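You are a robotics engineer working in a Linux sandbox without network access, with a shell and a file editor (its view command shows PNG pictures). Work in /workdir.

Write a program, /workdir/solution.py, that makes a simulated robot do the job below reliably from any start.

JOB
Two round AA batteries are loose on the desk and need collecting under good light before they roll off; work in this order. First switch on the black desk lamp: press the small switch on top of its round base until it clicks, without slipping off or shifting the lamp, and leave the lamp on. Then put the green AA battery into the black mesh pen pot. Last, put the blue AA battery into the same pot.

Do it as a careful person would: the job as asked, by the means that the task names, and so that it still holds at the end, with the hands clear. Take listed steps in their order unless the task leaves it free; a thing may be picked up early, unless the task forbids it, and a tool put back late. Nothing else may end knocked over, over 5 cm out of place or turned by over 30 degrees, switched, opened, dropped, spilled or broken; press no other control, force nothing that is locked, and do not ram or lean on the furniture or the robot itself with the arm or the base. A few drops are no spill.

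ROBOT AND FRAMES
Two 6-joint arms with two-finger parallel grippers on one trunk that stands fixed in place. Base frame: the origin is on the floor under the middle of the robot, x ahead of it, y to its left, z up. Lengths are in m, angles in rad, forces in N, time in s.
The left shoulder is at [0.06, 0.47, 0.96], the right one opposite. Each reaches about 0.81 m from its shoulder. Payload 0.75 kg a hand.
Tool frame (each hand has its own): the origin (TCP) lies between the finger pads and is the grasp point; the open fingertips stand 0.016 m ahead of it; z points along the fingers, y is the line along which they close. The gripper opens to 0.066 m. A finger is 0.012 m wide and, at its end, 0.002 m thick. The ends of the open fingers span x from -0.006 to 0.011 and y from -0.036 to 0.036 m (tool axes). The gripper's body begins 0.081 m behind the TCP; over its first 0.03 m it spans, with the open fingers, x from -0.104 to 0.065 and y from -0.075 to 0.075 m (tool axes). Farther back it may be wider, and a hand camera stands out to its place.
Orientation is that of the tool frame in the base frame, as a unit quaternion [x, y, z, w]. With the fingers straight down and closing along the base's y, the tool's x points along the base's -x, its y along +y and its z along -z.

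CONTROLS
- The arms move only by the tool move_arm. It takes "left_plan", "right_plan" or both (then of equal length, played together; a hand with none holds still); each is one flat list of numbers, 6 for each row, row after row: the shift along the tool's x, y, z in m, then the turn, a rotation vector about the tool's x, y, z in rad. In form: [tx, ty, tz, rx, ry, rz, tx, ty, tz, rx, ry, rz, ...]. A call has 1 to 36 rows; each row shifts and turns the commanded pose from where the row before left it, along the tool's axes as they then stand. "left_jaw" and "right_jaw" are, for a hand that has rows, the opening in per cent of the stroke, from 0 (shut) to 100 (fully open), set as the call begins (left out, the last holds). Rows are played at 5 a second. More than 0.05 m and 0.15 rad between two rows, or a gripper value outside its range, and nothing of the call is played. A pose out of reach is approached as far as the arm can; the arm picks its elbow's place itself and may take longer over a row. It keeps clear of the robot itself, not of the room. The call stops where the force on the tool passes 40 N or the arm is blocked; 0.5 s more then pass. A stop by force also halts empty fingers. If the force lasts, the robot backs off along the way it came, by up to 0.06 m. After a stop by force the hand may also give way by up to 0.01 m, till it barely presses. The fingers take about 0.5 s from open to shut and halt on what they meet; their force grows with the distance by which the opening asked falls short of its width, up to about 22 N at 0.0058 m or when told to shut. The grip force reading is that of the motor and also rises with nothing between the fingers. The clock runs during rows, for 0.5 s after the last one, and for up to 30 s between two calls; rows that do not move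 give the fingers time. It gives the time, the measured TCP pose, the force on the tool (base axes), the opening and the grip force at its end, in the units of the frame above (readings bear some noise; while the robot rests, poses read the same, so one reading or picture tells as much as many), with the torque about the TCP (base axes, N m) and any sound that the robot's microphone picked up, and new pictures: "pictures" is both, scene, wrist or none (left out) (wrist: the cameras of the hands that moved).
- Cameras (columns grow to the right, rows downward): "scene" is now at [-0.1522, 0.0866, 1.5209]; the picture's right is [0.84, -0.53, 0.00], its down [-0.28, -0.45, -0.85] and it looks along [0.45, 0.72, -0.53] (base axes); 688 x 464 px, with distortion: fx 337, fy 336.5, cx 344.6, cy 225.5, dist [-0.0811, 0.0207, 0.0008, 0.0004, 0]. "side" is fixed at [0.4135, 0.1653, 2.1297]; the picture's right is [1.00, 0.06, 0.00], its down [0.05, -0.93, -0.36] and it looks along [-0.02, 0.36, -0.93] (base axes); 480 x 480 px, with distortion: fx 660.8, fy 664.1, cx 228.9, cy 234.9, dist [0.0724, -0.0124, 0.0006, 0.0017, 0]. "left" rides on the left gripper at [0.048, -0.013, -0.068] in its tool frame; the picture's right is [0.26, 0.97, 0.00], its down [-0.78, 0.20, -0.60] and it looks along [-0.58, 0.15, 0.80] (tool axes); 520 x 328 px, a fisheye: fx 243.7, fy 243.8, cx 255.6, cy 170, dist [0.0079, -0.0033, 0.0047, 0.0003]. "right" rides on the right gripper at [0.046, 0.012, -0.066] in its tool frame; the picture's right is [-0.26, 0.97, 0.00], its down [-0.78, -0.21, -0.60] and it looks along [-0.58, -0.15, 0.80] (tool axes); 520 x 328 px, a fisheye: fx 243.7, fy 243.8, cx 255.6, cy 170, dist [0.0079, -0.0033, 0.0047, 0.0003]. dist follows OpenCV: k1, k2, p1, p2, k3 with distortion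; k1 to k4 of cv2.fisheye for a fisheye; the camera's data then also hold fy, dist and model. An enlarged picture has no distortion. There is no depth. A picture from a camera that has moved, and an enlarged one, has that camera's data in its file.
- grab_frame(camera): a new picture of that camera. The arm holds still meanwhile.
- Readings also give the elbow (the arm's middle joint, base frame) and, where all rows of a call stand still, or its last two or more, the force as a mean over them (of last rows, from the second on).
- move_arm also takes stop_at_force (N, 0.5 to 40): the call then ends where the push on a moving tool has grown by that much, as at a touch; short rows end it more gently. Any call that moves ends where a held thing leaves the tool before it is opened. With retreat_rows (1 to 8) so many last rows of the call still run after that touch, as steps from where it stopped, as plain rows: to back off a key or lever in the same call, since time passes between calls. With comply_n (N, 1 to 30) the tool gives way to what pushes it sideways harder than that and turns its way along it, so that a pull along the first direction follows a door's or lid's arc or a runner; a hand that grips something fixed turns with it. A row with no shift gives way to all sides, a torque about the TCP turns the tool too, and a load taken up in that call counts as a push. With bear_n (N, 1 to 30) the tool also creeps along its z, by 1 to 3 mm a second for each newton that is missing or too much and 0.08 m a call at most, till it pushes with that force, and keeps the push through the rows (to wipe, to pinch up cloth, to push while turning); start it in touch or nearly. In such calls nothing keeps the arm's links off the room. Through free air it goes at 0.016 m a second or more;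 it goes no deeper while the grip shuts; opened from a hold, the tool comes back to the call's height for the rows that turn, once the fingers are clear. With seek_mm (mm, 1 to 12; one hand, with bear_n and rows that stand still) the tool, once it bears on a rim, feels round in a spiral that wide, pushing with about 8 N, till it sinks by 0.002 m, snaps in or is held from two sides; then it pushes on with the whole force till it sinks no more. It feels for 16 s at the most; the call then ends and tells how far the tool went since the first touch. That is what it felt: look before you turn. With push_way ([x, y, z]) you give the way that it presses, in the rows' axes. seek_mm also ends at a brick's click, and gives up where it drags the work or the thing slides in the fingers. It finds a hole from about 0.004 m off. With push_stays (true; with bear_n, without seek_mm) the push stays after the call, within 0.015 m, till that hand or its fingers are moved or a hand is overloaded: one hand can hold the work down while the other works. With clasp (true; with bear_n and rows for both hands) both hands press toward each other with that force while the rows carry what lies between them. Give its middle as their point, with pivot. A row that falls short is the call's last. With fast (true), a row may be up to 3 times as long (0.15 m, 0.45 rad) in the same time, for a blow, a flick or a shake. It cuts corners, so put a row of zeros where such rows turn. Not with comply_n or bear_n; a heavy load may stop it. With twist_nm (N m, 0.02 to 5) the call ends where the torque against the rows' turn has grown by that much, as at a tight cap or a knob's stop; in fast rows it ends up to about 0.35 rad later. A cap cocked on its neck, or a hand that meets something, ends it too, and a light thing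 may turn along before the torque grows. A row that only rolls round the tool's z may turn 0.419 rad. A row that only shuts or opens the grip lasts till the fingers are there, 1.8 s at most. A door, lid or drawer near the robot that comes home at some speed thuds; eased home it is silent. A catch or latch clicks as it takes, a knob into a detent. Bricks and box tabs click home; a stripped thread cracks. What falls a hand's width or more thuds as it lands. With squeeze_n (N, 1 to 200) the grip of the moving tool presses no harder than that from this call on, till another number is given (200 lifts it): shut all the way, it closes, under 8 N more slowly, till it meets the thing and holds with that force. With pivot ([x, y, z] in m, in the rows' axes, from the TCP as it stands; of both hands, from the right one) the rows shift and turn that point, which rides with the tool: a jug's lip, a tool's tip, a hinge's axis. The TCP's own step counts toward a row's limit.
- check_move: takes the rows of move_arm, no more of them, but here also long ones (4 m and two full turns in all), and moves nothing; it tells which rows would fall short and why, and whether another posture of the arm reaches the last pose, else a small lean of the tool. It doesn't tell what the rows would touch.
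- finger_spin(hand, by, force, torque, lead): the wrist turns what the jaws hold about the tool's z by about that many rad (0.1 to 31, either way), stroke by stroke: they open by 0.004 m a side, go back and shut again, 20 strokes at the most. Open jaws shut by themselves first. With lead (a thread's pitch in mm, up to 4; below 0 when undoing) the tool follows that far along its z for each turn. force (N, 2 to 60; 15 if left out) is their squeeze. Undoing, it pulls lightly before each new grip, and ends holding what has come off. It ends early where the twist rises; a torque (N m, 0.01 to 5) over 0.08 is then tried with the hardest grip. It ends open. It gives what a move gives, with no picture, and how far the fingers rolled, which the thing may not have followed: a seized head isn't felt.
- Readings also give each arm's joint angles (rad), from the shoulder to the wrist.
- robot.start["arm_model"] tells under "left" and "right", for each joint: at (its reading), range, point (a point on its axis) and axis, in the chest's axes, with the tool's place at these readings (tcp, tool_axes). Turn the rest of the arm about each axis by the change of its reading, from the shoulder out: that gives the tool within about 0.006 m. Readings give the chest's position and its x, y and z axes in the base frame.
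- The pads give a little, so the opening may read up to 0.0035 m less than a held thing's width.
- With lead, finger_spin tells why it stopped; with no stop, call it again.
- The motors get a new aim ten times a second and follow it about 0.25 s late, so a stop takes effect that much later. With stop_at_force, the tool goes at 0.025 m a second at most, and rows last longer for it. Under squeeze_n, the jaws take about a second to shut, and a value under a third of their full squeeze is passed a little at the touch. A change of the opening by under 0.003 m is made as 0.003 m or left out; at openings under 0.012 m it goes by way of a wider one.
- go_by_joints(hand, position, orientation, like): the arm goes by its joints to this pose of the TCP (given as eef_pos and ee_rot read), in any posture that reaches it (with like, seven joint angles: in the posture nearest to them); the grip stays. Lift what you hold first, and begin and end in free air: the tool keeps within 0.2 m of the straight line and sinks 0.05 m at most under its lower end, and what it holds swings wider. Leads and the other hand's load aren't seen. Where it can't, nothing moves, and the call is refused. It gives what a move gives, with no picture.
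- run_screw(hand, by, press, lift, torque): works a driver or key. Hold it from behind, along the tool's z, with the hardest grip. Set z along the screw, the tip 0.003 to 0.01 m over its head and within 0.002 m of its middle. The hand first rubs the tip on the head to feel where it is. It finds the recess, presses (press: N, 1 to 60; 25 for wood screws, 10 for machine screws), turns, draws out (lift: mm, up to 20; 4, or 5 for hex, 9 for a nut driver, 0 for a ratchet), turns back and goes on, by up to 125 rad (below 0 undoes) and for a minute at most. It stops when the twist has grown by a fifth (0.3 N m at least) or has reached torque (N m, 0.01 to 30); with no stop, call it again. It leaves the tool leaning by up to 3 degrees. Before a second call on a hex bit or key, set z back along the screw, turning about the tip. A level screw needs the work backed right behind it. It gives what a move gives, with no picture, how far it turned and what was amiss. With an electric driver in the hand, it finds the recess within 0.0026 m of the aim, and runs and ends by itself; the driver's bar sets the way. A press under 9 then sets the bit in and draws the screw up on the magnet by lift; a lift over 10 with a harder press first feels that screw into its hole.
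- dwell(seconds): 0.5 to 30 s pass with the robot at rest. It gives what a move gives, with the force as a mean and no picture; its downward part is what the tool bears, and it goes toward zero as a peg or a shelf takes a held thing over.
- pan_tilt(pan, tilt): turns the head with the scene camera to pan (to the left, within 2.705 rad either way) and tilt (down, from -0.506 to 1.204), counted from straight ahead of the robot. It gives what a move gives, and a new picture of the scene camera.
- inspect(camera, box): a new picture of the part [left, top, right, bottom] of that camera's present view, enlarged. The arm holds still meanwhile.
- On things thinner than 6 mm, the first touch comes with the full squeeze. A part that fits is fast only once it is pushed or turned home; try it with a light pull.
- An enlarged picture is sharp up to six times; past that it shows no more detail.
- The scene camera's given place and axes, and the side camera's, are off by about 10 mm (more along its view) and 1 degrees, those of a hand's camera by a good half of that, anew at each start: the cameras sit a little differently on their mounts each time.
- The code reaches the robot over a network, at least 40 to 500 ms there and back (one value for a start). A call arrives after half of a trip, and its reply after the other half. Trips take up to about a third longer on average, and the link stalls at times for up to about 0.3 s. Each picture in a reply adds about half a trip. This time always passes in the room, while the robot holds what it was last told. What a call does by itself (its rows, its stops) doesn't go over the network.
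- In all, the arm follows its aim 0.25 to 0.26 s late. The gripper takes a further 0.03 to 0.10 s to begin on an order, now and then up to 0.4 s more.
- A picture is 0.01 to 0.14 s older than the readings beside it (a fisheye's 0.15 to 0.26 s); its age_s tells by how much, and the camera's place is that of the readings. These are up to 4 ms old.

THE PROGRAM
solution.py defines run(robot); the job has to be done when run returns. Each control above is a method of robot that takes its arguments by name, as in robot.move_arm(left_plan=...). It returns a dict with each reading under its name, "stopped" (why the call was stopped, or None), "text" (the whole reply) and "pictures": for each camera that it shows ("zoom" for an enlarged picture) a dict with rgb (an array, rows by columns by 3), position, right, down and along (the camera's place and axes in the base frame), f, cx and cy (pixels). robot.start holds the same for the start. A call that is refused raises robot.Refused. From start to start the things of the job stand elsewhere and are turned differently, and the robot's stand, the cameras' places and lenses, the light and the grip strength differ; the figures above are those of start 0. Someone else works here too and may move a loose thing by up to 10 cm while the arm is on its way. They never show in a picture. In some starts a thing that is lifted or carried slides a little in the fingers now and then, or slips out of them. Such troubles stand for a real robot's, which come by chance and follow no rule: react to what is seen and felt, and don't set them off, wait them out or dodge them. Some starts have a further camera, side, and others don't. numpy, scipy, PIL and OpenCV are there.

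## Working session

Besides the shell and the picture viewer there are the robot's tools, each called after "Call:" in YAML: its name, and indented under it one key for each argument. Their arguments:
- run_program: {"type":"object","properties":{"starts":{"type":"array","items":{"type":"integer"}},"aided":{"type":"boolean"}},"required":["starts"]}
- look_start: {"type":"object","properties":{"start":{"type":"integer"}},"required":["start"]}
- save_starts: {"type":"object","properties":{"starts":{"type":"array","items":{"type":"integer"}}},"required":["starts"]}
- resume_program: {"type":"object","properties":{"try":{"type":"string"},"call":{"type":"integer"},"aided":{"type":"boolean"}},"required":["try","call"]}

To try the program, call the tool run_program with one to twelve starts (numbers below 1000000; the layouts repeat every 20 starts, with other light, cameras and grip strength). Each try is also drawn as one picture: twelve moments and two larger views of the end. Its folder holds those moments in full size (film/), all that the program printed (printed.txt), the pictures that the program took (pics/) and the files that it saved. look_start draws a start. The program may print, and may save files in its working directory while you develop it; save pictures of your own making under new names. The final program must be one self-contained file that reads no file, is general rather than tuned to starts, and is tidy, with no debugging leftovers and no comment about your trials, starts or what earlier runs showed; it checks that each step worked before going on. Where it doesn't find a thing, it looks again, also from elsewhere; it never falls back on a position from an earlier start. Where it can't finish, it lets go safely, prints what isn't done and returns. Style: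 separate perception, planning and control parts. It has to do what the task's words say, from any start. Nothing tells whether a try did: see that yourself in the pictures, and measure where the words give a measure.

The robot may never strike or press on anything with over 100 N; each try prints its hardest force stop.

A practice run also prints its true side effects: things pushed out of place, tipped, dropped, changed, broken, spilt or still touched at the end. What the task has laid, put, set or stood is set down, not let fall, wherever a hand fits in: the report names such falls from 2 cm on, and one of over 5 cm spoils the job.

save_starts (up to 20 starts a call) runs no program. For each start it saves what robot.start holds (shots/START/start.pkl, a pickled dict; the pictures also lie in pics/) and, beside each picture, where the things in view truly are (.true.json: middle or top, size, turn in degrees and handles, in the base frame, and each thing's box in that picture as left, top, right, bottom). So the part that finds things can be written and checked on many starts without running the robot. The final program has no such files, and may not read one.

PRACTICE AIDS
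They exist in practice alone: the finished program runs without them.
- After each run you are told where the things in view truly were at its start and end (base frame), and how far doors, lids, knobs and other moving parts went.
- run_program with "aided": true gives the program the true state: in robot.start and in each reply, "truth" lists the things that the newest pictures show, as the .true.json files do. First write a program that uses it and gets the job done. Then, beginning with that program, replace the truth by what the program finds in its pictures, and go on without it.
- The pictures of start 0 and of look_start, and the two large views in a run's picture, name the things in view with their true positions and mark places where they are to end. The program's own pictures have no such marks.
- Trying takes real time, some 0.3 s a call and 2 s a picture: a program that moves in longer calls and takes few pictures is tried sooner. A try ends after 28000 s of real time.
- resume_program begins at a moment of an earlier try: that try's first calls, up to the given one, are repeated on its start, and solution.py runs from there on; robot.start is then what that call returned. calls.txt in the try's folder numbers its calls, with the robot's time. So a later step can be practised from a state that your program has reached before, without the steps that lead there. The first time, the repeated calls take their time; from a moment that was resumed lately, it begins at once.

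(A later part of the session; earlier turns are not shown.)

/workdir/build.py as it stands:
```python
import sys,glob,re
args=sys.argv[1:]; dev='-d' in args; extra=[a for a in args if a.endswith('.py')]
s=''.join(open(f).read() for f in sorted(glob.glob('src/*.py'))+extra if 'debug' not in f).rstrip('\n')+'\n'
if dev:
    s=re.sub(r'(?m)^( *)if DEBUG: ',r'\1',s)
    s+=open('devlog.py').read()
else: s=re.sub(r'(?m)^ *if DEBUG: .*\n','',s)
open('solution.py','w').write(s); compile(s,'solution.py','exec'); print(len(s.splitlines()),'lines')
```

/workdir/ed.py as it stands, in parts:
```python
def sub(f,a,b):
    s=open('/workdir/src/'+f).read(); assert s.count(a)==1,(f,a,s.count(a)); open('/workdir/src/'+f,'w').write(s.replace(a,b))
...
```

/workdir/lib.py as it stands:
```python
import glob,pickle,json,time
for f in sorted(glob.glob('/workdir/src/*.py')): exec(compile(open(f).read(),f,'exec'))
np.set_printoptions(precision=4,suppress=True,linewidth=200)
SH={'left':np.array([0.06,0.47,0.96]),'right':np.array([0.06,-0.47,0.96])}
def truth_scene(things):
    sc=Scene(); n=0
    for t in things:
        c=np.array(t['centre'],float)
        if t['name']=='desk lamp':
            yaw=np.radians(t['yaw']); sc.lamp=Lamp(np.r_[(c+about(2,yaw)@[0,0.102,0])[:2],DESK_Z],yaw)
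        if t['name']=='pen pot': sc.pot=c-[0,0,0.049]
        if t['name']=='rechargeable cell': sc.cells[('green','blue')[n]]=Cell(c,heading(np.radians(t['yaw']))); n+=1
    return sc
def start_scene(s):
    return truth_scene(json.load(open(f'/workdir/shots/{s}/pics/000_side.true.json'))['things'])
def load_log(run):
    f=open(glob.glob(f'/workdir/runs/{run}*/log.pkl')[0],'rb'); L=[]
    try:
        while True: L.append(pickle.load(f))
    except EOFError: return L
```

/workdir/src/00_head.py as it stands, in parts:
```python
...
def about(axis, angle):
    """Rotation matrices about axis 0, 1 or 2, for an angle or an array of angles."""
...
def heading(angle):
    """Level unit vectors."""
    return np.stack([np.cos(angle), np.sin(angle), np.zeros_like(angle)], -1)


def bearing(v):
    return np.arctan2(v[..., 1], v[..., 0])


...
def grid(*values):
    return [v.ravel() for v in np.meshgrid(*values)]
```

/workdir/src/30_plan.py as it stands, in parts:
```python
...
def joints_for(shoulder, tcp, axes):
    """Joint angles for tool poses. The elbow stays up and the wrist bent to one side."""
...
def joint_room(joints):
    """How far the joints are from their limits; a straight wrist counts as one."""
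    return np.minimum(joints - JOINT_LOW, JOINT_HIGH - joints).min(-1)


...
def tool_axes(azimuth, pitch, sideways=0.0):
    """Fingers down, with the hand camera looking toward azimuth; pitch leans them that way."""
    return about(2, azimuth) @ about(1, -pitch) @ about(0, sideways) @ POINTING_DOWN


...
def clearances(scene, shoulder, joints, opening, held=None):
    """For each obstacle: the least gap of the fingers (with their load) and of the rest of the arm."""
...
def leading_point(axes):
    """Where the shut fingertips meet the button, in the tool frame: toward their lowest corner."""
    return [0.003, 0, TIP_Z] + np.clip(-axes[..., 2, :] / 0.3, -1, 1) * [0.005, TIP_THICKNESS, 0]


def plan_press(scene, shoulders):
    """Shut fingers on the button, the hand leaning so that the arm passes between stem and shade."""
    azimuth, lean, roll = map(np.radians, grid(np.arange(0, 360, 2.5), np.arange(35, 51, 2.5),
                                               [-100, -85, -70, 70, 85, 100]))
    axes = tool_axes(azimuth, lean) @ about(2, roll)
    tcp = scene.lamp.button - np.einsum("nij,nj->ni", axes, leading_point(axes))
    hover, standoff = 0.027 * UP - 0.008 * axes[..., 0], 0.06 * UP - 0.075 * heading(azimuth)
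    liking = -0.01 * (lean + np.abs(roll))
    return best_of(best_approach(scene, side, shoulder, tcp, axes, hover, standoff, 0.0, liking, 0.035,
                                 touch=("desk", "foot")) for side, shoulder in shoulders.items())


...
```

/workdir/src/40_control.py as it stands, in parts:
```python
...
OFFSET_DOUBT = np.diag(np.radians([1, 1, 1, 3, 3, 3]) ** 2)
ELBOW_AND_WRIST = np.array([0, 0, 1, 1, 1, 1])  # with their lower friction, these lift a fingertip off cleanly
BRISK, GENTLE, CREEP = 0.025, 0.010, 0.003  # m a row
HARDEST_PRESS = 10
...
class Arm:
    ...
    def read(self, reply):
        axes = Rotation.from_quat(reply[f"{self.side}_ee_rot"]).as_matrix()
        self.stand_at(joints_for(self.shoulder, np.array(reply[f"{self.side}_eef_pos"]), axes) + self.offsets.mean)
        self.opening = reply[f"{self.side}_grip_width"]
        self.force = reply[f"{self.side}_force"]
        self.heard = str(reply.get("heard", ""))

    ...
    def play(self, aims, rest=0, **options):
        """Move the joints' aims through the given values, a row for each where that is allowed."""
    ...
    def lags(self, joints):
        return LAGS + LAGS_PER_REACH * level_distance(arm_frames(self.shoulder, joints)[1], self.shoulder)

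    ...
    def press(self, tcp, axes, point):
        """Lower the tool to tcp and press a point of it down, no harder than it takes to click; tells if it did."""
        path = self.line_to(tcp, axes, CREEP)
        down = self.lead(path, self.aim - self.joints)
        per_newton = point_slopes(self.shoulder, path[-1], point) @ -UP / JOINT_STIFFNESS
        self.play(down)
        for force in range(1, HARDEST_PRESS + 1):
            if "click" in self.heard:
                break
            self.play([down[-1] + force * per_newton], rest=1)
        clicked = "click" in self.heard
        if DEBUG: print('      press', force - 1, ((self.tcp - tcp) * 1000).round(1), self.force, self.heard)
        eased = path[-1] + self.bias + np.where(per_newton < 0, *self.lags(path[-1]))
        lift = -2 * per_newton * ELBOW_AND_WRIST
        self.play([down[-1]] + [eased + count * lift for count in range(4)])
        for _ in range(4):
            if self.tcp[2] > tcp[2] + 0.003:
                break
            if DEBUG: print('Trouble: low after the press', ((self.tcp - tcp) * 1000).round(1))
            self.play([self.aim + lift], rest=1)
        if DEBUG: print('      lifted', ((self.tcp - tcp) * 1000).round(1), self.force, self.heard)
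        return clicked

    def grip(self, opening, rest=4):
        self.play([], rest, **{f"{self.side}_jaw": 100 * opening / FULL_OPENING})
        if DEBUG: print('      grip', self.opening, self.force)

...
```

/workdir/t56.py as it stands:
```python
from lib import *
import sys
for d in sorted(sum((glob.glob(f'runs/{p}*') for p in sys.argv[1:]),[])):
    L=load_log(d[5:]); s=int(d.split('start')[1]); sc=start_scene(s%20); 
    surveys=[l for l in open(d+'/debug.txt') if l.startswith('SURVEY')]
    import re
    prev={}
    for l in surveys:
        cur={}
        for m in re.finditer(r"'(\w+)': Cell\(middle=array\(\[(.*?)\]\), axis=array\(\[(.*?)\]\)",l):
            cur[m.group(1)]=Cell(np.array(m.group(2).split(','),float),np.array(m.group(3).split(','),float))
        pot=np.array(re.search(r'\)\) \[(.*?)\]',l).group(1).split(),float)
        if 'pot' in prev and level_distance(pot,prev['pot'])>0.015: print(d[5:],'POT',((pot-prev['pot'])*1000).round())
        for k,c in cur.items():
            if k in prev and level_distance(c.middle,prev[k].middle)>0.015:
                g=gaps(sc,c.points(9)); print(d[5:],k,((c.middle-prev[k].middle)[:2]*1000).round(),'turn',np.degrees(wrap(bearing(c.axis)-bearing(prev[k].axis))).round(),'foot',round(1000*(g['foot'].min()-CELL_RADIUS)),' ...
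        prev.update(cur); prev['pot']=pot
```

View /workdir/t.png

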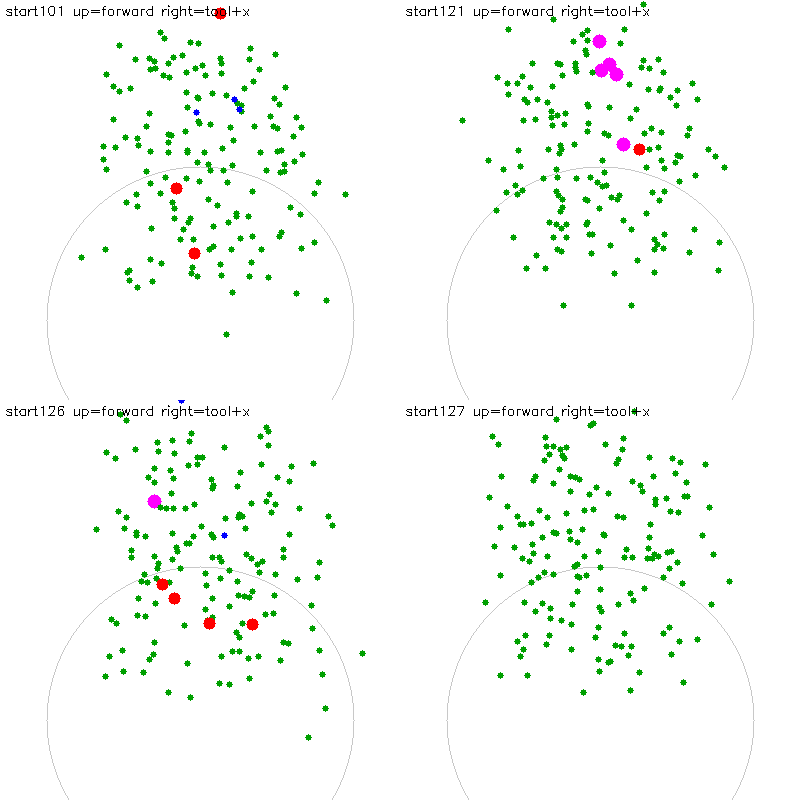

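```bash
cd /workdir && cp -r src src_v5 && cat ed.py && python3 - <<'EOF'
from ed import sub
sub('30_plan.py','''    """Shut fingers on the button, the hand leaning so that the arm passes between stem and shade."""
    azimuth, lean, roll = map(np.radians, grid(np.arange(0, 360, 2.5), np.arange(35, 51, 2.5),
                                               [-100, -85, -70, 70, 85, 100]))
    axes = tool_axes(azimuth, lean) @ about(2, roll)
    tcp = scene.lamp.button - np.einsum("nij,nj->ni", axes, leading_point(axes))
''','''    """A corner of the shut fingers on the button, the hand leaning so that the arm passes between stem and shade.

    The aim is a little past the button's middle, because a leaning finger can only slip off the near edge.
    """
    azimuth, lean, roll = map(np.radians, grid(np.arange(0, 360, 2.5), np.arange(35, 51, 2.5), [-110, -70, 70, 110]))
    axes = tool_axes(azimuth, lean) @ about(2, roll)
    tcp = scene.lamp.button + 0.002 * heading(azimuth) - np.einsum("nij,nj->ni", axes, leading_point(axes))
''')
sub('30_plan.py','liking = -0.01 * (lean + np.abs(roll))','liking = -0.01 * lean - 0.03 * np.abs(roll)')
sub('40_control.py','''ELBOW_AND_WRIST = np.array([0, 0, 1, 1, 1, 1])  # with their lower friction, these lift a fingertip off cleanly
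''','''ELBOW_AND_WRIST = np.array([0, 0, 1, 1, 1, 1])
''')
s=open('src/40_control.py').read()
a=s.index('        eased = path[-1] + self.bias + np.where(per_newton'); b=s.index('    def grip(self')
s=s[:a]+'''        self.lift_off(path[-1], per_newton, tcp[2] + 0.003)
        return clicked

    def lift_off(self, joints, per_newton, height):
        """End a press. The shoulder, which has the most friction, is led first, so that the tip rises undragged."""
        eased = joints + self.bias + np.where(per_newton < 0, *self.lags(joints))
        outer = per_newton * ELBOW_AND_WRIST
        self.play([eased - 7 * (per_newton - outer) - force * outer for force in range(4)])
        for _ in range(5):
            if self.tcp[2] > height:
                break
            if DEBUG: print('Trouble: low after the press', round((self.tcp[2] - height) * 1000, 1))
            self.play([self.aim - 2 * outer], rest=1)
        if DEBUG: print('      lifted', round((self.tcp[2] - height) * 1000, 1), self.force, self.heard)

'''+s[b:]
open('src/40_control.py','w').write(s)
EOF
grep -n "def press" -A32 src/40_control.py; cat > t79.py <<'EOF'
from lib import *
for s in range(20):
    sc=start_scene(s); a=plan_press(sc,SH)
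    way=a.tcp+np.array([0*a.hover,a.hover/2,a.hover,(a.hover+a.standoff)/2,a.standoff]); q=joints_for(SH[a.side],way,a.axes)
    g=clearances(sc,SH[a.side],q,0); g={k:np.min(v) for k,v in g.items() if k not in('desk','foot')}; k=min(g,key=g.get)
    print(s,f"{a.side[0]} {np.degrees(np.arcsin(a.axes[2])).round()} az {np.degrees(bearing(a.axes[:,2])):3.0f} {k[:5]} {g[k]*1000:2.0f} r {joint_room(q).min():.2f}")
EOF
python3 t79.py
```

```text
def sub(f,a,b):
    s=open('/workdir/src/'+f).read(); assert s.count(a)==1,(f,a,s.count(a)); open('/workdir/src/'+f,'w').write(s.replace(a,b))
def between(f,a,b,new):
    s=open('/workdir/src/'+f).read(); i=s.index(a); j=s.index(b,i) if b else len(s); open('/workdir/src/'+f,'w').write(s[:i]+new+s[j:])
207:    def press(self, tcp, axes, point):
208-        """Lower the tool to tcp and press a point of it down, no harder than it takes to click; tells if it did."""
209-        path = self.line_to(tcp, axes, CREEP)
210-        down = self.lead(path, self.aim - self.joints)
211-        per_newton = point_slopes(self.shoulder, path[-1], point) @ -UP / JOINT_STIFFNESS
212-        self.play(down)
213-        for force in range(1, HARDEST_PRESS + 1):
214-            if "click" in self.heard:
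215-                break
216-            self.play([down[-1] + force * per_newton], rest=1)
217-        clicked = "click" in self.heard
218-        if DEBUG: print('      press', force - 1, ((self.tcp - tcp) * 1000).round(1), self.force, self.heard)
219-        self.lift_off(path[-1], per_newton, tcp[2] + 0.003)
220-        return clicked
221-
222-    def lift_off(self, joints, per_newton, height):
223-        """End a press. The shoulder, which has the most friction, is led first, so that the tip rises undragged."""
224-        eased = joints + self.bias + np.where(per_newton < 0, *self.lags(joints))
225-        outer = per_newton * ELBOW_AND_WRIST
226-        self.play([eased - 7 * (per_newton - outer) - force * outer for force in range(4)])
227-        for _ in range(5):
228-            if self.tcp[2] > height:
229-                break
230-            if DEBUG: print('Trouble: low after the press', round((self.tcp[2] - height) * 1000, 1))
231-            self.play([self.aim - 2 * outer], rest=1)
232-        if DEBUG: print('      lifted', round((self.tcp[2] - height) * 1000, 1), self.force, self.heard)
233-
234-    def grip(self, opening, rest=4):
235-        self.play([], rest, **{f"{self.side}_jaw": 100 * opening / FULL_OPENING})
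236-        if DEBUG: print('      grip', self.opening, self.force)
237-
238-    def release(self):
239-        opening, self.held = self.held.width + RELEASE_PLAY, None
0 l [-15.  44. -42.] az  80 stem 24 r 0.18
1 r [-15.  46. -40.] az  52 shade 21 r 0.16
2 r [-15.  46. -40.] az  52 shade 21 r 0.16
3 r [-15.  46. -40.] az  52 shade 21 r 0.16
4 r [-15.  46. -40.] az  52 shade 21 r 0.16
5 r [-15.  46. -40.] az  52 shade 21 r 0.16
6 r [-15. -46. -40.] az  58 shade 22 r 0.11
7 r [-15.  46. -40.] az  42 shade 24 r 0.08
8 r [-15.  46. -40.] az  42 shade 24 r 0.08
9 r [-15.  46. -40.] az  40 stem 25 r 0.14
10 r [-15.  46. -40.] az  32 stem 23 r 0.01
11 r [-15.  46. -40.] az  32 stem 23 r 0.01
12 r [-15.  46. -40.] az  42 shade 24 r 0.08
13 r [-15.  46. -40.] az  42 shade 24 r 0.08
14 r [-15.  46. -40.] az  42 shade 24 r 0.08
15 r [-15.  46. -40.] az  52 shade 21 r 0.16
16 r [-15.  46. -40.] az  30 stem 20 r 0.02
17 r [-15.  46. -40.] az  52 shade 21 r 0.16
18 r [-15.  46. -40.] az  52 shade 21 r 0.16
19 r [-15.  46. -40.] az  42 shade 24 r 0.08
```

```bash
cd /workdir && python3 build.py -d && cp solution.py sol_dbg_054.py
```

```text
1642 lines
```

Call:
run_program:
  starts: [141,122,123,124,125,146,147,128,149,200]

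```text
start 141: the simulator could not run this start; take another

start 122: the program ran to its end; ended at 338 s after 167 calls; force stops 0; side effects: none; picture: runs/054_start122/film.png
truly, at the start (base frame, m): desk lamp switch middle [0.517, -0.177, 0.782], slid to -0.0 (shut 0.0, open 0.002); rechargeable cell middle [0.351, 0.192, 0.767], turned -62.0 degrees; pen pot middle [0.507, 0.075, 0.809], turned -5.0 degrees; rechargeable cell middle [0.284, -0.05, 0.767], turned -129.0 degrees; notebook middle [0.61, 0.24, 0.766], turned -2.0 degrees; desk lamp middle [0.47, -0.249, 0.988], turned 0.0 degrees
truly, at the end (base frame, m): desk lamp switch middle [0.517, -0.177, 0.782], slid to -0.0 (shut 0.0, open 0.002); rechargeable cell middle [0.508, 0.063, 0.771], turned 1.0 degrees; pen pot middle [0.508, 0.078, 0.809], turned -7.0 degrees; rechargeable cell middle [0.5, 0.091, 0.771], turned 33.0 degrees
truly, parts that move: desk lamp switch slides from 0 (shut) to 2 (open) mm: -0 at the start, -0 to 1.4 on the way, -0 at the end; right control key slides from 0 (shut) to 4 (open) mm: -0 at the start, -0 to -0 on the way, -0 at the end; left key slides from 0 (shut) to 4 (open) mm: -0 at the start, -0 to -0 on the way, -0 at the end; menu key slides from 0 (shut) to 4 (open) mm: -0 at the start, -0 to -0 on the way, -0 at the end; down key slides from 0 (shut) to 4 (open) mm: -0 at the start, -0 to -0 on the way, -0 at the end; right key slides from 0 (shut) to 4 (open) mm: -0 at the start, -0 to -0 on the way, -0 at the end; space key slides from 0 (shut) to 4 (open) mm: -0 at the start, -0 to -0 on the way, -0 at the end; right shift key slides from 0 (shut) to 4 (open) mm: -0 at the start, -0 to -0 on the way, -0 at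 the end
Trouble: the blue battery no longer lies as it did
Done.

start 123: the program ran to its end; ended at 324 s after 162 calls; force stops 0; side effects: none; picture: runs/054_start123/film.png
truly, at the start (base frame, m): desk lamp switch middle [0.517, -0.177, 0.782], slid to -0.0 (shut 0.0, open 0.002); rechargeable cell middle [0.484, 0.079, 0.767], turned -67.0 degrees; pen pot middle [0.556, 0.074, 0.809], turned -175.0 degrees; rechargeable cell middle [0.427, 0.082, 0.767], turned 90.0 degrees; desk lamp middle [0.47, -0.249, 0.988], turned 0.0 degrees; notebook middle [0.61, 0.24, 0.766], turned -2.0 degrees
truly, at the end (base frame, m): desk lamp switch middle [0.517, -0.177, 0.782], slid to -0.0 (shut 0.0, open 0.002); rechargeable cell middle [0.568, 0.087, 0.771], turned -42.0 degrees; pen pot middle [0.558, 0.073, 0.809], turned -175.0 degrees; rechargeable cell middle [0.548, 0.07, 0.771], turned -51.0 degrees
truly, parts that move: desk lamp switch slides from 0 (shut) to 2 (open) mm: -0 at the start, -0 to 0.8 on the way, -0 at the end; fn key slides from 0 (shut) to 4 (open) mm: -0 at the start, -0 to -0 on the way, -0 at the end; menu key slides from 0 (shut) to 4 (open) mm: -0 at the start, -0 to -0 on the way, -0 at the end; right control key slides from 0 (shut) to 4 (open) mm: -0 at the start, -0 to -0 on the way, -0 at the end; left key slides from 0 (shut) to 4 (open) mm: -0 at the start, -0 to -0 on the way, -0 at the end; down key slides from 0 (shut) to 4 (open) mm: -0 at the start, -0 to -0 on the way, -0 at the end; space key slides from 0 (shut) to 4 (open) mm: -0 at the start, -0 to -0 on the way, -0 at the end; right key slides from 0 (shut) to 4 (open) mm: -0 at the start, -0 to -0 on the way, -0 at the end
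Trouble: the green battery no longer lies as it did
Done.

start 124: the program ran to its end; ended at 252 s after 144 calls; force stops 0; side effects: none; picture: runs/054_start124/film.png
truly, at the start (base frame, m): desk lamp switch middle [0.517, -0.177, 0.782], slid to -0.0 (shut 0.0, open 0.002); rechargeable cell middle [0.393, 0.21, 0.767], turned 37.0 degrees; pen pot middle [0.536, 0.013, 0.809], turned -83.0 degrees; rechargeable cell middle [0.394, -0.013, 0.767], turned 137.0 degrees; desk lamp middle [0.47, -0.249, 0.988], turned 0.0 degrees; notebook middle [0.61, 0.24, 0.766], turned -2.0 degrees
truly, at the end (base frame, m): desk lamp switch middle [0.517, -0.177, 0.782], slid to -0.0 (shut 0.0, open 0.002); rechargeable cell middle [0.544, 0.026, 0.771], turned 145.0 degrees; pen pot middle [0.536, 0.011, 0.809], turned -83.0 degrees; rechargeable cell middle [0.537, 0.008, 0.771], turned -36.0 degrees
truly, parts that move: desk lamp switch slides from 0 (shut) to 2 (open) mm: -0 at the start, -0 to 0.9 on the way, -0 at the end; fn key slides from 0 (shut) to 4 (open) mm: -0 at the start, -0 to -0 on the way, -0 at the end; menu key slides from 0 (shut) to 4 (open) mm: -0 at the start, -0 to -0 on the way, -0 at the end; right control key slides from 0 (shut) to 4 (open) mm: -0 at the start, -0 to -0 on the way, -0 at the end; left key slides from 0 (shut) to 4 (open) mm: -0 at the start, -0 to -0 on the way, -0 at the end; down key slides from 0 (shut) to 4 (open) mm: -0 at the start, -0 to -0 on the way, -0 at the end; right key slides from 0 (shut) to 4 (open) mm: -0 at the start, -0 to -0 on the way, -0 at the end; space key slides from 0 (shut) to 4 (open) mm: -0 at the start, -0 to -0 on the way, -0 at the end
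Done.

start 125: the program ran to its end; ended at 262 s after 146 calls; force stops 0; side effects: none; picture: runs/054_start125/film.png
truly, at the start (base frame, m): desk lamp switch middle [0.517, -0.177, 0.782], slid to -0.0 (shut 0.0, open 0.002); rechargeable cell middle [0.495, 0.184, 0.767], turned -1.0 degrees; pen pot middle [0.55, 0.062, 0.809], turned 83.0 degrees; rechargeable cell middle [0.296, -0.001, 0.767], turned -134.0 degrees; desk lamp middle [0.47, -0.249, 0.988], turned 0.0 degrees
truly, at the end (base frame, m): desk lamp switch middle [0.517, -0.177, 0.782], slid to -0.0 (shut 0.0, open 0.002); rechargeable cell middle [0.544, 0.045, 0.771], turned 154.0 degrees; pen pot middle [0.552, 0.061, 0.809], turned 83.0 degrees; rechargeable cell middle [0.567, 0.074, 0.771], turned 130.0 degrees
truly, parts that move: desk lamp switch slides from 0 (shut) to 2 (open) mm: -0 at the start, -0 to 0.7 on the way, -0 at the end; fn key slides from 0 (shut) to 4 (open) mm: -0 at the start, -0 to -0 on the way, -0 at the end; menu key slides from 0 (shut) to 4 (open) mm: -0 at the start, -0 to -0 on the way, -0 at the end; right control key slides from 0 (shut) to 4 (open) mm: -0 at the start, -0 to -0 on the way, -0 at the end; left key slides from 0 (shut) to 4 (open) mm: -0 at the start, -0 to -0 on the way, -0 at the end; down key slides from 0 (shut) to 4 (open) mm: -0 at the start, -0 to -0 on the way, -0 at the end; space key slides from 0 (shut) to 4 (open) mm: -0 at the start, -0 to -0 on the way, -0 at the end; right key slides from 0 (shut) to 4 (open) mm: -0 at the start, -0 to -0 on the way, -0 at the end
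Done.

start 146: the program ran to its end; ended at 269 s after 148 calls; force stops 0; side effects: none; picture: runs/054_start146/film.png
truly, at the start (base frame, m): desk lamp switch middle [0.468, -0.127, 0.782], slid to -0.0 (shut 0.0, open 0.002); rechargeable cell middle [0.298, 0.061, 0.767], turned 146.0 degrees; pen pot middle [0.527, 0.088, 0.809], turned -156.0 degrees; rechargeable cell middle [0.27, -0.075, 0.767], turned 54.0 degrees; desk lamp middle [0.425, -0.202, 0.988], turned 3.0 degrees; notebook middle [0.56, 0.29, 0.766], turned -2.0 degrees; water bowl middle [0.66, 0.103, 0.786], turned -90.0 degrees
truly, at the end (base frame, m): desk lamp switch middle [0.468, -0.127, 0.782], slid to -0.0 (shut 0.0, open 0.002); rechargeable cell middle [0.542, 0.098, 0.771], turned -52.0 degrees; pen pot middle [0.527, 0.087, 0.809], turned -156.0 degrees; rechargeable cell middle [0.53, 0.085, 0.771], turned -58.0 degrees
truly, parts that move: desk lamp switch slides from 0 (shut) to 2 (open) mm: -0 at the start, -0 to 0.8 on the way, -0 at the end; fn key slides from 0 (shut) to 4 (open) mm: -0 at the start, -0 to -0 on the way, -0 at the end; right control key slides from 0 (shut) to 4 (open) mm: -0 at the start, -0 to -0 on the way, -0 at the end; menu key slides from 0 (shut) to 4 (open) mm: -0 at the start, -0 to -0 on the way, -0 at the end; left key slides from 0 (shut) to 4 (open) mm: -0 at the start, -0 to -0 on the way, -0 at the end; down key slides from 0 (shut) to 4 (open) mm: -0 at the start, -0 to -0 on the way, -0 at the end; right key slides from 0 (shut) to 4 (open) mm: -0 at the start, -0 to -0 on the way, -0 at the end; space key slides from 0 (shut) to 4 (open) mm: -0 at the start, -0 to -0 on the way, -0 at the end
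Done.

start 147: the program ran to its end; ended at 246 s after 143 calls; force stops 0; side effects: none; picture: runs/054_start147/film.png
truly, at the start (base frame, m): desk lamp switch middle [0.467, -0.177, 0.782], slid to -0.0 (shut 0.0, open 0.002); rechargeable cell middle [0.404, 0.139, 0.767], turned -90.0 degrees; pen pot middle [0.493, 0.059, 0.809], turned -6.0 degrees; rechargeable cell middle [0.357, 0.078, 0.767], turned 176.0 degrees; desk lamp middle [0.42, -0.249, 0.988], turned 0.0 degrees; notebook middle [0.56, 0.24, 0.766], turned -2.0 degrees; sponge middle [0.55, 0.39, 0.776]; water bowl middle [0.66, 0.053, 0.786], turned -90.0 degrees
truly, at the end (base frame, m): desk lamp switch middle [0.467, -0.177, 0.782], slid to -0.0 (shut 0.0, open 0.002); rechargeable cell middle [0.486, 0.049, 0.771], turned 140.0 degrees; pen pot middle [0.494, 0.059, 0.809], turned -6.0 degrees; rechargeable cell middle [0.5, 0.065, 0.771], turned -57.0 degrees
truly, parts that move: desk lamp switch slides from 0 (shut) to 2 (open) mm: -0 at the start, -0 to 1.1 on the way, -0 at the end; right control key slides from 0 (shut) to 4 (open) mm: -0 at the start, -0 to -0 on the way, -0 at the end; fn key slides from 0 (shut) to 4 (open) mm: -0 at the start, -0 to -0 on the way, -0 at the end; left key slides from 0 (shut) to 4 (open) mm: -0 at the start, -0 to -0 on the way, -0 at the end; menu key slides from 0 (shut) to 4 (open) mm: -0 at the start, -0 to -0 on the way, -0 at the end; down key slides from 0 (shut) to 4 (open) mm: -0 at the start, -0 to -0 on the way, -0 at the end; right key slides from 0 (shut) to 4 (open) mm: -0 at the start, -0 to -0 on the way, -0 at the end; space key slides from 0 (shut) to 4 (open) mm: -0 at the start, -0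 to -0 on the way, -0 at the end
Done.

start 128: the program ran to its end; ended at 320 s after 150 calls; force stops 0; side effects: none; picture: runs/054_start128/film.png
truly, at the start (base frame, m): desk lamp switch middle [0.467, -0.177, 0.782], slid to -0.0 (shut 0.0, open 0.002); rechargeable cell middle [0.412, 0.087, 0.767], turned -35.0 degrees; pen pot middle [0.522, 0.072, 0.809], turned -48.0 degrees; rechargeable cell middle [0.284, -0.008, 0.767], turned -25.0 degrees; desk lamp middle [0.42, -0.249, 0.988], turned 0.0 degrees; notebook middle [0.56, 0.24, 0.766], turned -2.0 degrees; water bowl middle [0.66, 0.053, 0.786], turned -90.0 degrees; sponge middle [0.55, 0.39, 0.776]
truly, at the end (base frame, m): desk lamp switch middle [0.467, -0.177, 0.782], slid to -0.0 (shut 0.0, open 0.002); rechargeable cell middle [0.538, 0.081, 0.771], turned 121.0 degrees; pen pot middle [0.522, 0.071, 0.809], turned -48.0 degrees; rechargeable cell middle [0.509, 0.071, 0.771], turned 83.0 degrees
truly, parts that move: desk lamp switch slides from 0 (shut) to 2 (open) mm: -0 at the start, -0 to 1.3 on the way, -0 at the end; fn key slides from 0 (shut) to 4 (open) mm: -0 at the start, -0 to -0 on the way, -0 at the end; right control key slides from 0 (shut) to 4 (open) mm: -0 at the start, -0 to -0 on the way, -0 at the end; menu key slides from 0 (shut) to 4 (open) mm: -0 at the start, -0 to -0 on the way, -0 at the end; left key slides from 0 (shut) to 4 (open) mm: -0 at the start, -0 to -0 on the way, -0 at the end; down key slides from 0 (shut) to 4 (open) mm: -0 at the start, -0 to -0 on the way, -0 at the end; right key slides from 0 (shut) to 4 (open) mm: -0 at the start, -0 to -0 on the way, -0 at the end; space key slides from 0 (shut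) to 4 (open) mm: -0 at the start, -0 to -0 on the way, -0 at the end
Done.

start 149: the program ran to its end; ended at 258 s after 144 calls; force stops 0; side effects: none; picture: runs/054_start149/film.png
truly, at the start (base frame, m): desk lamp switch middle [0.467, -0.227, 0.782], slid to -0.0 (shut 0.0, open 0.002); rechargeable cell middle [0.258, -0.002, 0.767], turned 153.0 degrees; pen pot middle [0.488, 0.041, 0.809], turned -140.0 degrees; rechargeable cell middle [0.326, 0.043, 0.767], turned -148.0 degrees; desk lamp middle [0.42, -0.299, 0.988], turned 0.0 degrees; notebook middle [0.56, 0.19, 0.766], turned -2.0 degrees
truly, at the end (base frame, m): desk lamp switch middle [0.467, -0.227, 0.782], slid to -0.0 (shut 0.0, open 0.002); rechargeable cell middle [0.495, 0.057, 0.771], turned 159.0 degrees; pen pot middle [0.489, 0.041, 0.809], turned -140.0 degrees; rechargeable cell middle [0.493, 0.025, 0.771], turned 28.0 degrees
truly, parts that move: desk lamp switch slides from 0 (shut) to 2 (open) mm: -0 at the start, -0 to 1 on the way, -0 at the end; menu key slides from 0 (shut) to 4 (open) mm: -0 at the start, -0 to -0 on the way, -0 at the end; fn key slides from 0 (shut) to 4 (open) mm: -0 at the start, -0 to -0 on the way, -0 at the end; space key slides from 0 (shut) to 4 (open) mm: -0 at the start, -0 to -0 on the way, -0 at the end; right control key slides from 0 (shut) to 4 (open) mm: -0 at the start, -0 to -0 on the way, -0 at the end; left key slides from 0 (shut) to 4 (open) mm: -0 at the start, -0 to -0 on the way, -0 at the end; down key slides from 0 (shut) to 4 (open) mm: -0 at the start, -0 to -0 on the way, -0 at the end; opt key slides from 0 (shut) to 4 (open) mm: -0 at the start, -0 to -0 on the way, -0 at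 the end
Done.

start 200: the program ran to its end; ended at 240 s after 141 calls; force stops 0; side effects: none; picture: runs/054_start200/film.png
truly, at the start (base frame, m): desk lamp switch middle [0.632, 0.594, 0.782], slid to -0.0 (shut 0.0, open 0.002); rechargeable cell middle [0.265, 0.822, 0.767], turned 158.0 degrees; pen pot middle [0.479, 0.771, 0.809], turned 79.0 degrees; rechargeable cell middle [0.411, 0.555, 0.767], turned 103.0 degrees; desk lamp middle [0.65, 0.51, 0.988], turned 45.0 degrees
truly, at the end (base frame, m): desk lamp switch middle [0.632, 0.594, 0.782], slid to -0.0 (shut 0.0, open 0.002); rechargeable cell middle [0.478, 0.782, 0.771], turned -2.0 degrees; pen pot middle [0.48, 0.771, 0.809], turned 79.0 degrees; rechargeable cell middle [0.475, 0.76, 0.771], turned -163.0 degrees
truly, parts that move: desk lamp switch slides from 0 (shut) to 2 (open) mm: -0 at the start, -0 to 0.9 on the way, -0 at the end; menu key slides from 0 (shut) to 4 (open) mm: -0 at the start, -0 to -0 on the way, -0 at the end; space key slides from 0 (shut) to 4 (open) mm: -0 at the start, -0 to -0 on the way, -0 at the end; function three key slides from 0 (shut) to 4 (open) mm: -0 at the start, -0 to -0 on the way, -0 at the end; right control key slides from 0 (shut) to 4 (open) mm: -0 at the start, -0 to -0 on the way, -0 at the end; fn key slides from 0 (shut) to 4 (open) mm: -0 at the start, -0 to -0 on the way, -0 at the end; left key slides from 0 (shut) to 4 (open) mm: -0 at the start, -0 to -0 on the way, -0 at the end; down key slides from 0 (shut) to 4 (open) mm: -0 at the start, -0 to -0 on the way, -0 at the end
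Done.
```

View /workdir/runs/054_start125/film.png

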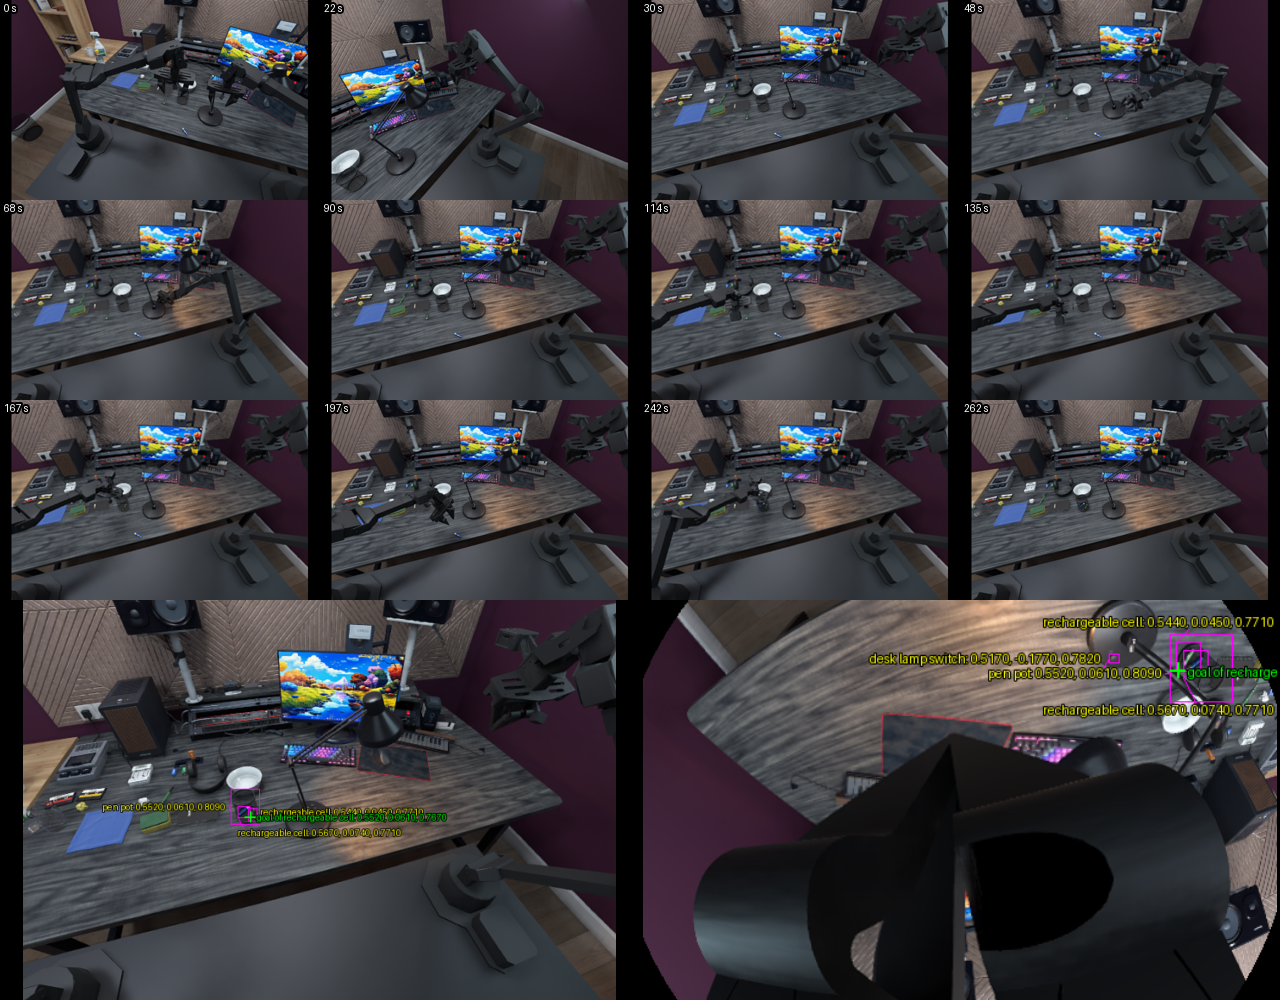

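```bash
cd /workdir && for d in runs/054_*; do [ -f $d/debug.txt ] && echo ${d:9} $(grep -h "  press\|lifted\|warmth" $d/debug.txt | cut -c5-70) '| btn' $(grep -h "  button" $d/debug.txt | awk '{print $NF}'); done; python3 t56.py 054
```

```text
start122 warmth -0.02 press 3 [ 1.8 -0.5 0.1] [-0.6, -1.1, 5.6] click lifted 9.5 [0.5, -0.3, -6.5] warmth 0.234 warmth 0.232 warmth 0.234 warmth 0.233 | btn 0.9 0.89 0.9 0.91
start123 warmth -0.02 press 0 [-2.2 1.6 0.1] [-11.3, -5.6, 8.9] click lifted 4.8 [0.6, -0.3, -8.5] warmth 0.22 warmth 0.221 warmth 0.214 warmth 0.22 | btn 0.94 0.92 0.84
start124 warmth -0.019 press 1 [-0.6 0.6 -0.1] [2.6, -0.2, 6.5] click lifted 5.7 [-1.7, -1.2, -6.7] warmth 0.248 warmth 0.249 warmth 0.249 | btn 0.92 0.92 0.82 0.83
start125 warmth -0.018 press 1 [0.2 0.8 0.2] [-3.0, -1.7, 6.1] click lifted 7.7 [1.3, 0.7, -6.1] warmth 0.245 warmth 0.246 warmth 0.245 | btn 0.94 0.91 0.92
start128 warmth -0.026 press 2 [-0.4 0.5 -1. ] [-6.9, -5.9, 6.6] click lifted 4.4 [-0.7, -0.8, -8.3] warmth 0.223 warmth 0.222 warmth 0.224 | btn 0.93 0.89 0.88
start146 warmth -0.026 press 1 [ 1. -0.1 0.2] [-10.0, -5.5, 7.7] click lifted 4.1 [0.8, 1.7, -8.3] warmth 0.218 warmth 0.219 warmth 0.218 | btn 0.91 0.91 0.88
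start147 warmth -0.025 press 1 [ 1.1 -0.9 -0.8] [-9.2, -3.2, 7.9] click lifted 5.1 [-2.6, -0.6, -8.1] warmth 0.231 warmth 0.235 warmth 0.231 | btn 0.89 0.93 0.91
start149 warmth -0.025 press 0 [-0.1 0.1 0.3] [-7.8, -5.3, 9.1] click lifted 5.0 [-0.2, -0.5, -8.5] warmth 0.224 warmth 0.227 warmth 0.224 | btn 0.91 0.92 0.83
start200 warmth -0.02 press 1 [-1.1 1.2 -0.7] [-18.1, 0.2, 6.0] click lifted 12.3 [-0.5, 0.8, -6.2] warmth 0.213 warmth 0.213 warmth 0.213 | btn 0.9 0.91 0.72
054_start122 blue [ 34. -83.] turn 2.0 foot 51 pot 213 deck 110
054_start123 green [-27.  45.] turn -0.0 foot 159 pot 50 deck 252
```

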